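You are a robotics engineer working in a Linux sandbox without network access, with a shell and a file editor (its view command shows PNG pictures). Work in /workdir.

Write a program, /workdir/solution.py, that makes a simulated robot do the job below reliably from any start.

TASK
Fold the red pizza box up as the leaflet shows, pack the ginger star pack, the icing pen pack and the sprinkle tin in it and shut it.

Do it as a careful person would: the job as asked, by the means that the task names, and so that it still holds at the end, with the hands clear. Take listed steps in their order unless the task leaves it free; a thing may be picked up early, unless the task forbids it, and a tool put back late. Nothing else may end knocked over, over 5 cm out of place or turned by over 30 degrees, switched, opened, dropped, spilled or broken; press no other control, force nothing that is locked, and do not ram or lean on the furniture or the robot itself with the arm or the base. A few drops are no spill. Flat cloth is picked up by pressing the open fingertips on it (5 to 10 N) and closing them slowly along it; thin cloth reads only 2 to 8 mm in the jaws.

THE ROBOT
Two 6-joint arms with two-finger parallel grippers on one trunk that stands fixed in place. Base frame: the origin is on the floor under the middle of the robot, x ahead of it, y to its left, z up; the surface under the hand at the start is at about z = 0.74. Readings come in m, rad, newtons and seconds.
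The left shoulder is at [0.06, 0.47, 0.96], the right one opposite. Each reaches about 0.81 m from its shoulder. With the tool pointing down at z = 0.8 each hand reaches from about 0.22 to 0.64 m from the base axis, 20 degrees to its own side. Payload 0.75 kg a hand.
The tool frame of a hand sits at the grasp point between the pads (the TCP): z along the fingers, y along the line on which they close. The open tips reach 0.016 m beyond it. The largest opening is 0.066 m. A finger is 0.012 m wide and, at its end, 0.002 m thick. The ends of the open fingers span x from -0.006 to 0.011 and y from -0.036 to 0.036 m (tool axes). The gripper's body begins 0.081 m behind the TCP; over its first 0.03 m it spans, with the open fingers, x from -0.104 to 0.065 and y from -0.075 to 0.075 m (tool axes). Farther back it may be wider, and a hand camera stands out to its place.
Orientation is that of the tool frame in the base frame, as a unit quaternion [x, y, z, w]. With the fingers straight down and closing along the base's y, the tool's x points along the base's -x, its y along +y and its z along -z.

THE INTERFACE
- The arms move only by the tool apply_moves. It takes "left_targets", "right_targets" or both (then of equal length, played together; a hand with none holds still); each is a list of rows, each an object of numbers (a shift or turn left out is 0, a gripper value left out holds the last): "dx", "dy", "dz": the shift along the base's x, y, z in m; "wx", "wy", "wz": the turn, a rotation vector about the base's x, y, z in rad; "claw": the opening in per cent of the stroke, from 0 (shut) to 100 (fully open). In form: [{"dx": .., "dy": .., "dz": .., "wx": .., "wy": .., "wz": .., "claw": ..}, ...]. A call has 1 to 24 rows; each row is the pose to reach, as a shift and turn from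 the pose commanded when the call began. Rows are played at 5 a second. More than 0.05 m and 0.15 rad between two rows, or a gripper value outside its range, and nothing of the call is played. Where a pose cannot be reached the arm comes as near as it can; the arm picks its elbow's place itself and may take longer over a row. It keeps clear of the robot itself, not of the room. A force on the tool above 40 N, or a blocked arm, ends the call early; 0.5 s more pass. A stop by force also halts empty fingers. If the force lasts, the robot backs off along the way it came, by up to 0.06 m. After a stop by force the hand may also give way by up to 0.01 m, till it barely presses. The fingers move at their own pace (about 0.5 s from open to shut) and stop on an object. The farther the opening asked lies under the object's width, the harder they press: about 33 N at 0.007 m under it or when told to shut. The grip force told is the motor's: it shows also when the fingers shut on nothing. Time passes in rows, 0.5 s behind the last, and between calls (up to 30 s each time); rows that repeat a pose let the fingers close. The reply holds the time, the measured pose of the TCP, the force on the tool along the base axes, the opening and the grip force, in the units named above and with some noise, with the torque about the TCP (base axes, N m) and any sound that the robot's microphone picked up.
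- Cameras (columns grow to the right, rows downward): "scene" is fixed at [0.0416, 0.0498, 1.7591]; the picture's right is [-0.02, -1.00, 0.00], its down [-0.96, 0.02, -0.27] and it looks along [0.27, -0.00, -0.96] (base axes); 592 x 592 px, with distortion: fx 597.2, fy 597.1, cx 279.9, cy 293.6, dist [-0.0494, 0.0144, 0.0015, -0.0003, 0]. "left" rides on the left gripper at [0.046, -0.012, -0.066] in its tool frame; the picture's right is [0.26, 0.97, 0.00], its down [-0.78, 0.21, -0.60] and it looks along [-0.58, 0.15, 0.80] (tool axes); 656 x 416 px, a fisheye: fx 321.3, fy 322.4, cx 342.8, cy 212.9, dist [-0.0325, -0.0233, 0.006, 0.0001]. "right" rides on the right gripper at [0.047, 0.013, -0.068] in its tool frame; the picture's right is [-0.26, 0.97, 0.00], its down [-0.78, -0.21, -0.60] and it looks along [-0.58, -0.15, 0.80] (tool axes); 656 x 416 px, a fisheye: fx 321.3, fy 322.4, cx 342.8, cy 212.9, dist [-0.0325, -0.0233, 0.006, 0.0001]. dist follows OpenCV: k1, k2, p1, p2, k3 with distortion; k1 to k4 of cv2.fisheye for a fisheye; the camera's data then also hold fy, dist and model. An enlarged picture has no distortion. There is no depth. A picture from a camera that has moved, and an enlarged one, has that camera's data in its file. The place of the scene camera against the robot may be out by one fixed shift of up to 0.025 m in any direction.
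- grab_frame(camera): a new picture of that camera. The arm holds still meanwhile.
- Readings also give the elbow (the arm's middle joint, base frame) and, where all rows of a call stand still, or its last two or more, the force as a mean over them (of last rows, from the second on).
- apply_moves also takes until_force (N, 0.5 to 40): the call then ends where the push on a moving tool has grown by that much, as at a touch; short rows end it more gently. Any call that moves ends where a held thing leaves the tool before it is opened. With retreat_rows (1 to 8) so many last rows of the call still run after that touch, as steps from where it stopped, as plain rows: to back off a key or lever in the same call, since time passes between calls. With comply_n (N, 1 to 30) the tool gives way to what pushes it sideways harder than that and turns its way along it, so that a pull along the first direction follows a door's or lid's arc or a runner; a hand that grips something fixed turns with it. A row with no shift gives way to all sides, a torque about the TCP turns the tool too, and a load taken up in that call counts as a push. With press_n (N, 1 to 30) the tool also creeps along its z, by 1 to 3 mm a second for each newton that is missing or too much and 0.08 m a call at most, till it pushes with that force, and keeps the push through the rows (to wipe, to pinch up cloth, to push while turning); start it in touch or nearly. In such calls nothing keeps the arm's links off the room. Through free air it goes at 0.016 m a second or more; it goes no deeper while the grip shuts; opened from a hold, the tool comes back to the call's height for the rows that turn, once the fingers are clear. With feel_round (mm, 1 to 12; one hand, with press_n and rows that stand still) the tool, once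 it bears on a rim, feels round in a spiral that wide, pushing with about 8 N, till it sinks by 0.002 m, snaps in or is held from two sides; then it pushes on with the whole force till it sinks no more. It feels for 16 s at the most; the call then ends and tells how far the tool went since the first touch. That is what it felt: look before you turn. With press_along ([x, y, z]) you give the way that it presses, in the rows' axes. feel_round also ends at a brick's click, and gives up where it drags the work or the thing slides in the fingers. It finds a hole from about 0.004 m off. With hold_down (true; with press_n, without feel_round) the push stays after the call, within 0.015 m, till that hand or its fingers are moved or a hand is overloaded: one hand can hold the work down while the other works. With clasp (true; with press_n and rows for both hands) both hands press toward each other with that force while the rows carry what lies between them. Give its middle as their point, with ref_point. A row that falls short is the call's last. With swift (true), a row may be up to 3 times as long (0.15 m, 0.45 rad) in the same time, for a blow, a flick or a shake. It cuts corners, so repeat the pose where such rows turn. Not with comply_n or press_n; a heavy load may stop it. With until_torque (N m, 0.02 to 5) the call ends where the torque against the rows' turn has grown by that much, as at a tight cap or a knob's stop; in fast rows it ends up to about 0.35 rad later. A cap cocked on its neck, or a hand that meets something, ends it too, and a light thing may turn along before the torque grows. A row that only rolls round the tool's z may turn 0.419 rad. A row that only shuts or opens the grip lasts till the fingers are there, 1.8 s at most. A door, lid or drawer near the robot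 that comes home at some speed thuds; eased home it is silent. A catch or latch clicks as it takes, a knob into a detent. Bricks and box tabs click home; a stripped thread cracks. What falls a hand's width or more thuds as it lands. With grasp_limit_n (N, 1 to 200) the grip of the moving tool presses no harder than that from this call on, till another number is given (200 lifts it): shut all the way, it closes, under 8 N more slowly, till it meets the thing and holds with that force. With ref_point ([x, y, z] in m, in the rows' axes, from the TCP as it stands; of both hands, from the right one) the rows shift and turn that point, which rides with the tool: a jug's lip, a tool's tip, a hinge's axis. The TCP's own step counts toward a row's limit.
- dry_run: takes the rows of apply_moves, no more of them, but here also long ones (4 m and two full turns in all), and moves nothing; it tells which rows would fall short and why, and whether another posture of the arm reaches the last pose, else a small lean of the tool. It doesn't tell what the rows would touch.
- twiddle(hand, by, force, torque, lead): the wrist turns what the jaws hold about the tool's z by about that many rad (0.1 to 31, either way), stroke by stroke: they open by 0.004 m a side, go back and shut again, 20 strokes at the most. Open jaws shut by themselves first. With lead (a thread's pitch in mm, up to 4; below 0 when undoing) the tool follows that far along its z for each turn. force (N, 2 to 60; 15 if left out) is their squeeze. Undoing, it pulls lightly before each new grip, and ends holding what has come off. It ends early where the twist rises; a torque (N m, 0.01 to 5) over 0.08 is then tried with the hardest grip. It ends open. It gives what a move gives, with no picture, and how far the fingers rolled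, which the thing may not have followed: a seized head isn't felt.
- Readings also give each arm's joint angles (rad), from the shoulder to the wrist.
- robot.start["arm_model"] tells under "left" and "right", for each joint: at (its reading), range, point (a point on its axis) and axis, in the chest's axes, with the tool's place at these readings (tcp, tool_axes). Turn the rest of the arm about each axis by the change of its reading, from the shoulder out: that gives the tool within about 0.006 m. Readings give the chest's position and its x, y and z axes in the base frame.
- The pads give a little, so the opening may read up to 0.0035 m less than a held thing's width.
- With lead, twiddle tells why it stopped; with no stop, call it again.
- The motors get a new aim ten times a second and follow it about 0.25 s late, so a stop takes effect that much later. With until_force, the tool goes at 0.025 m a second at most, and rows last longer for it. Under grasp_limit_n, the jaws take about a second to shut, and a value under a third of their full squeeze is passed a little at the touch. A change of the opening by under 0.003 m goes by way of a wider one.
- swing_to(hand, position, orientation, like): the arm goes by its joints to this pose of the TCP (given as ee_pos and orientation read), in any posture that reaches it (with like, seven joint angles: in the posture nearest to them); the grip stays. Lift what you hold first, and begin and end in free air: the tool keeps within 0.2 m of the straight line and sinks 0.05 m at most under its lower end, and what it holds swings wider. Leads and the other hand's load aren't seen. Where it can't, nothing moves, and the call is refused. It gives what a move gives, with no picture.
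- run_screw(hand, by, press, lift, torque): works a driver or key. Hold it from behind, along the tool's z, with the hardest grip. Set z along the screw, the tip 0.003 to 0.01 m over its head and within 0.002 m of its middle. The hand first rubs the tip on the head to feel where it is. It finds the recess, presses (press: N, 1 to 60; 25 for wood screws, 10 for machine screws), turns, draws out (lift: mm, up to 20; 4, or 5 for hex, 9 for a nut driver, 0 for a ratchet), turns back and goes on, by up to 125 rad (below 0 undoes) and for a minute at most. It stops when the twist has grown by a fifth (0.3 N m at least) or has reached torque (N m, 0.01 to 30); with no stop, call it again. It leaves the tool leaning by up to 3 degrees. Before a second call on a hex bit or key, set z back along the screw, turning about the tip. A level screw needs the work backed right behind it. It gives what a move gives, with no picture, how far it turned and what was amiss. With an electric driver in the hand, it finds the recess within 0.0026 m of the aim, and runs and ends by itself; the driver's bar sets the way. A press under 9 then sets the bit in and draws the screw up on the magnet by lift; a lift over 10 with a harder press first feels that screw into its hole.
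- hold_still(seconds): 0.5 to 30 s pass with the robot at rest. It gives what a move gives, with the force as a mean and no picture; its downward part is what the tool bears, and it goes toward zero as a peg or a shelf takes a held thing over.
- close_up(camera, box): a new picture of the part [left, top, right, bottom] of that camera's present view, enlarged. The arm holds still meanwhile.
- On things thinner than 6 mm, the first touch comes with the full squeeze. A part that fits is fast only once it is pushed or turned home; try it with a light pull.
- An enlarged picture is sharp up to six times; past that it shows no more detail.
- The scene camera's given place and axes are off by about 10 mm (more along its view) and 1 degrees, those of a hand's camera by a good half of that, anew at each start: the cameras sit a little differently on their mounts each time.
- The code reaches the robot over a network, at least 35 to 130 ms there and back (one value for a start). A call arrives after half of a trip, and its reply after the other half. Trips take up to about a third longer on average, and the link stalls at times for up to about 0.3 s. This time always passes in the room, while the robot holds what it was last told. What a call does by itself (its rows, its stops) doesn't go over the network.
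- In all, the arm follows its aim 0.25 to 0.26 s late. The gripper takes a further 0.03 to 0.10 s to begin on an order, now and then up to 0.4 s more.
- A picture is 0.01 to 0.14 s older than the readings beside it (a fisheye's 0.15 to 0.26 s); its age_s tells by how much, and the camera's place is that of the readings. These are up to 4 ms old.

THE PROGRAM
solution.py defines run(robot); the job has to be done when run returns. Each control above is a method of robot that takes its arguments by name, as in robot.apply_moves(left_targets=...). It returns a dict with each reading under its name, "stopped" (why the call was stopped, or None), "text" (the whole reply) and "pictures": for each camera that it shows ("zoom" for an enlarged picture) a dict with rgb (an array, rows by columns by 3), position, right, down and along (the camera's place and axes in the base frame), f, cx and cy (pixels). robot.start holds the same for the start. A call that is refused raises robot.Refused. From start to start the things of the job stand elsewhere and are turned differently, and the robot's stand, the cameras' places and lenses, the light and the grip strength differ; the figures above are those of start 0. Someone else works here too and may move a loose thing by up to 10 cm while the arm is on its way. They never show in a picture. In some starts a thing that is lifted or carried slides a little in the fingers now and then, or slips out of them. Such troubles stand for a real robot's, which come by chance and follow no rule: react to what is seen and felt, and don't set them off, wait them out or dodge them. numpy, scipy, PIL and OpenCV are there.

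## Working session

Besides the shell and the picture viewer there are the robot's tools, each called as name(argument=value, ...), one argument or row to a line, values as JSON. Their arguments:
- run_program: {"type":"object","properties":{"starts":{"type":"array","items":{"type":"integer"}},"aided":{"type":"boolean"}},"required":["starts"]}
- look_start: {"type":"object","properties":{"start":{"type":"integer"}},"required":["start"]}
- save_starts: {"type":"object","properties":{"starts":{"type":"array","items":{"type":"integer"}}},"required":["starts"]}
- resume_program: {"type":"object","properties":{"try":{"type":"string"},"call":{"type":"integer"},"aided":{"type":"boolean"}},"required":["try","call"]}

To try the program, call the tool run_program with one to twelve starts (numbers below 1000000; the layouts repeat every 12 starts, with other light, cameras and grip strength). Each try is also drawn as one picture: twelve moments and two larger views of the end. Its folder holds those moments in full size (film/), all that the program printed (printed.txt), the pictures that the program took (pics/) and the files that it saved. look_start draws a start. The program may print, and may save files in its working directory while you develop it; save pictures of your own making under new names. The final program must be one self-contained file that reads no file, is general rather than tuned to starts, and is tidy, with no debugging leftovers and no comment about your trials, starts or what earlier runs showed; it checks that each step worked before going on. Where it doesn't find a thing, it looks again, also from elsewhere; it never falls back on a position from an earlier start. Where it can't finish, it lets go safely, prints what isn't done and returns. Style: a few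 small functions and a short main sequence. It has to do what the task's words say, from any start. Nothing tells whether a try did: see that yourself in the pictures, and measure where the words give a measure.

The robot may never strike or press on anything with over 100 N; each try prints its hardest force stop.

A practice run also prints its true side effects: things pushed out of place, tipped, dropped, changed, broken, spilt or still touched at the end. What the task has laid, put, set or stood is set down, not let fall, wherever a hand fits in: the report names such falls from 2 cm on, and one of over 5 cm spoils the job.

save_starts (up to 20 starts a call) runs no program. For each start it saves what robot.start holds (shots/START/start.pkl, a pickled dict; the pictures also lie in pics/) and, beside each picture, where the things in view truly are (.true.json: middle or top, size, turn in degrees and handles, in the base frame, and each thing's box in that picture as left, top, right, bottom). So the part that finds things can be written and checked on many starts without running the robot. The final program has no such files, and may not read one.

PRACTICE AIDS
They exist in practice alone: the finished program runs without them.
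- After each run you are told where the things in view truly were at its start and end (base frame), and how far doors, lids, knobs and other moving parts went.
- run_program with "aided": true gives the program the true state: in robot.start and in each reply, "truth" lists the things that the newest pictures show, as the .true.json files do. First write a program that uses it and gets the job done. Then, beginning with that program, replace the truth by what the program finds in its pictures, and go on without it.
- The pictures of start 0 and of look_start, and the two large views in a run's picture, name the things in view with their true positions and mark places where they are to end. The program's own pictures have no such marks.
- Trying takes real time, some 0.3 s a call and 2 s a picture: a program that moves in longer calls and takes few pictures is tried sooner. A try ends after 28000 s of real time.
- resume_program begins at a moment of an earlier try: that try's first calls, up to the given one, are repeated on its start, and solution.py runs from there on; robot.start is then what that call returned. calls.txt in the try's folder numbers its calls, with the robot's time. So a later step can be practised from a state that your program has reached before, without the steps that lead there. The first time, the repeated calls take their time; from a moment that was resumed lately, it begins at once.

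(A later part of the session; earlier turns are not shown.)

View /workdir/tmp/retry_063.png

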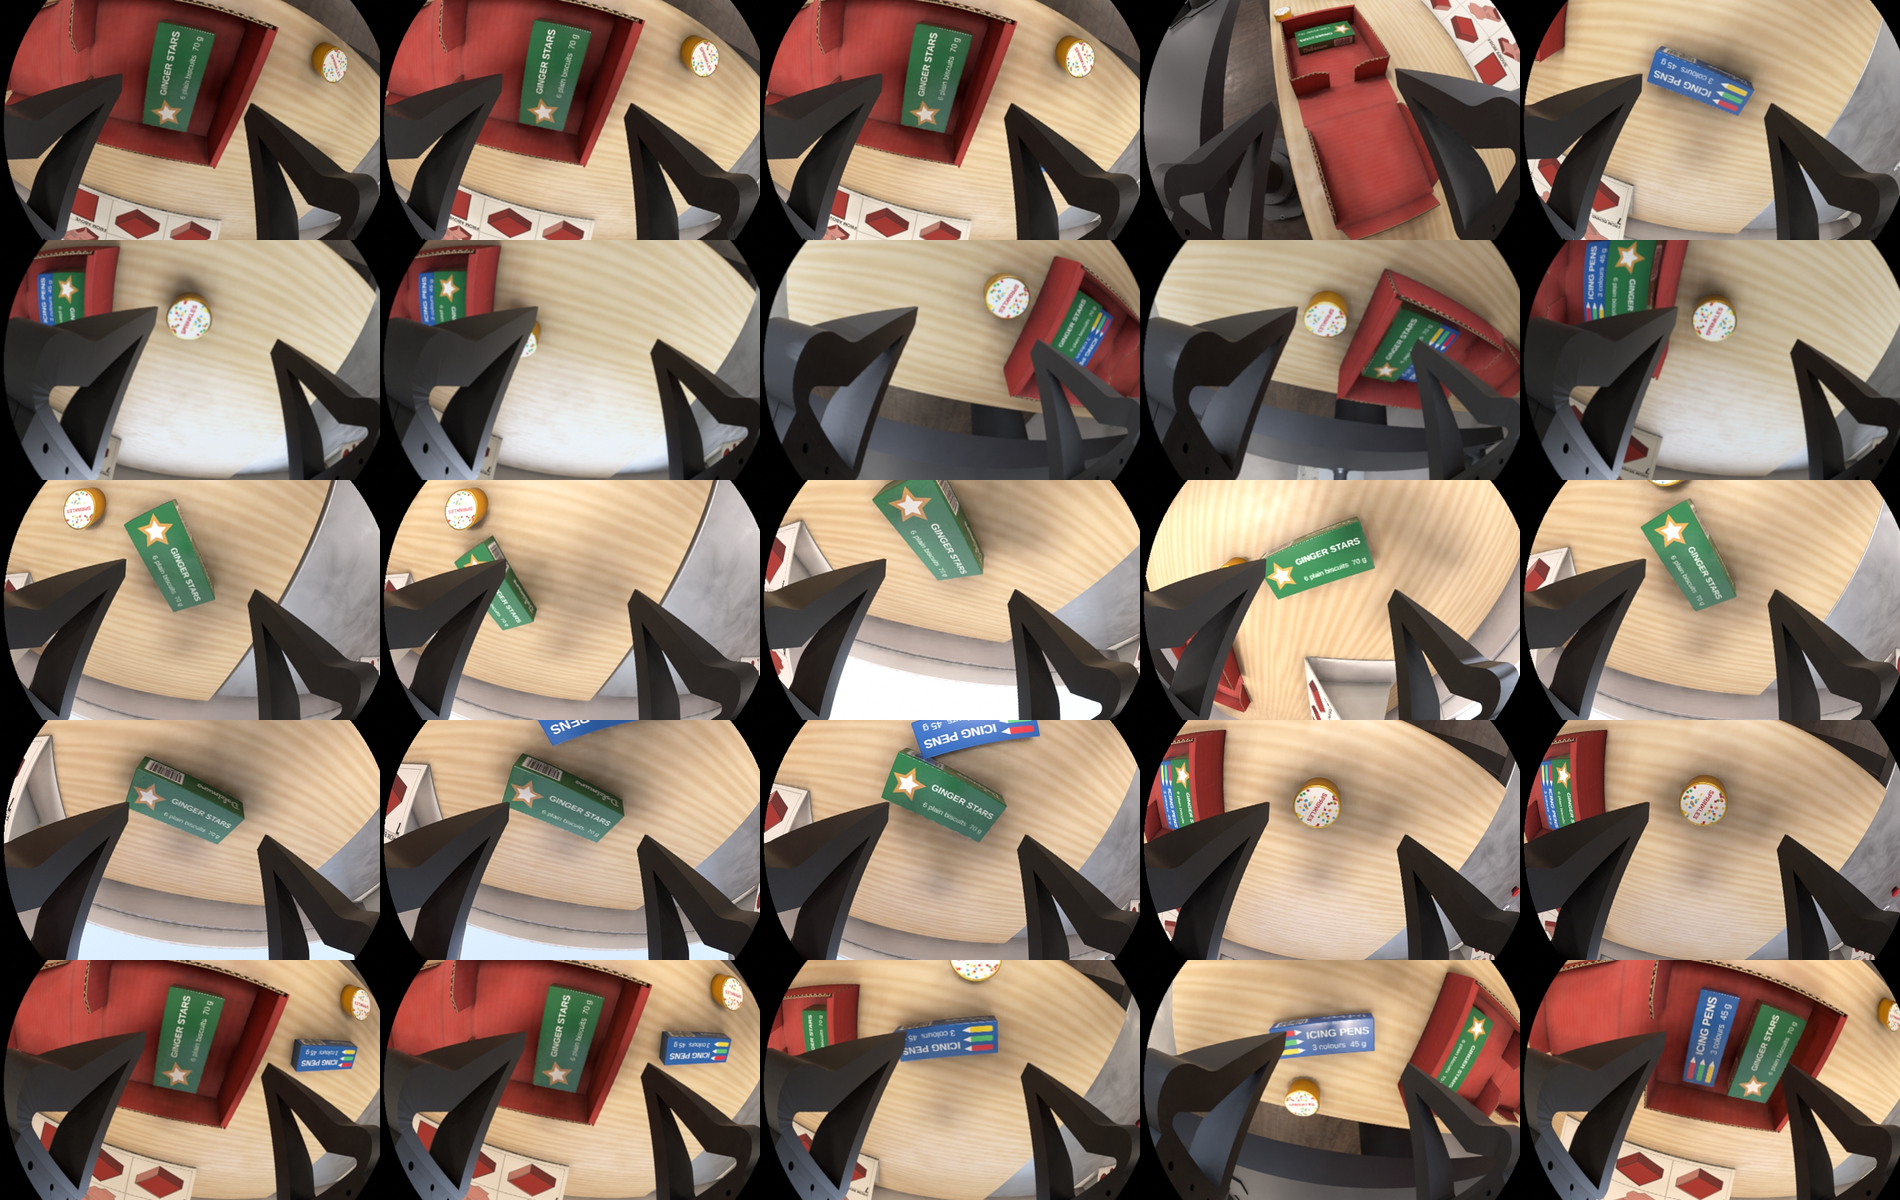

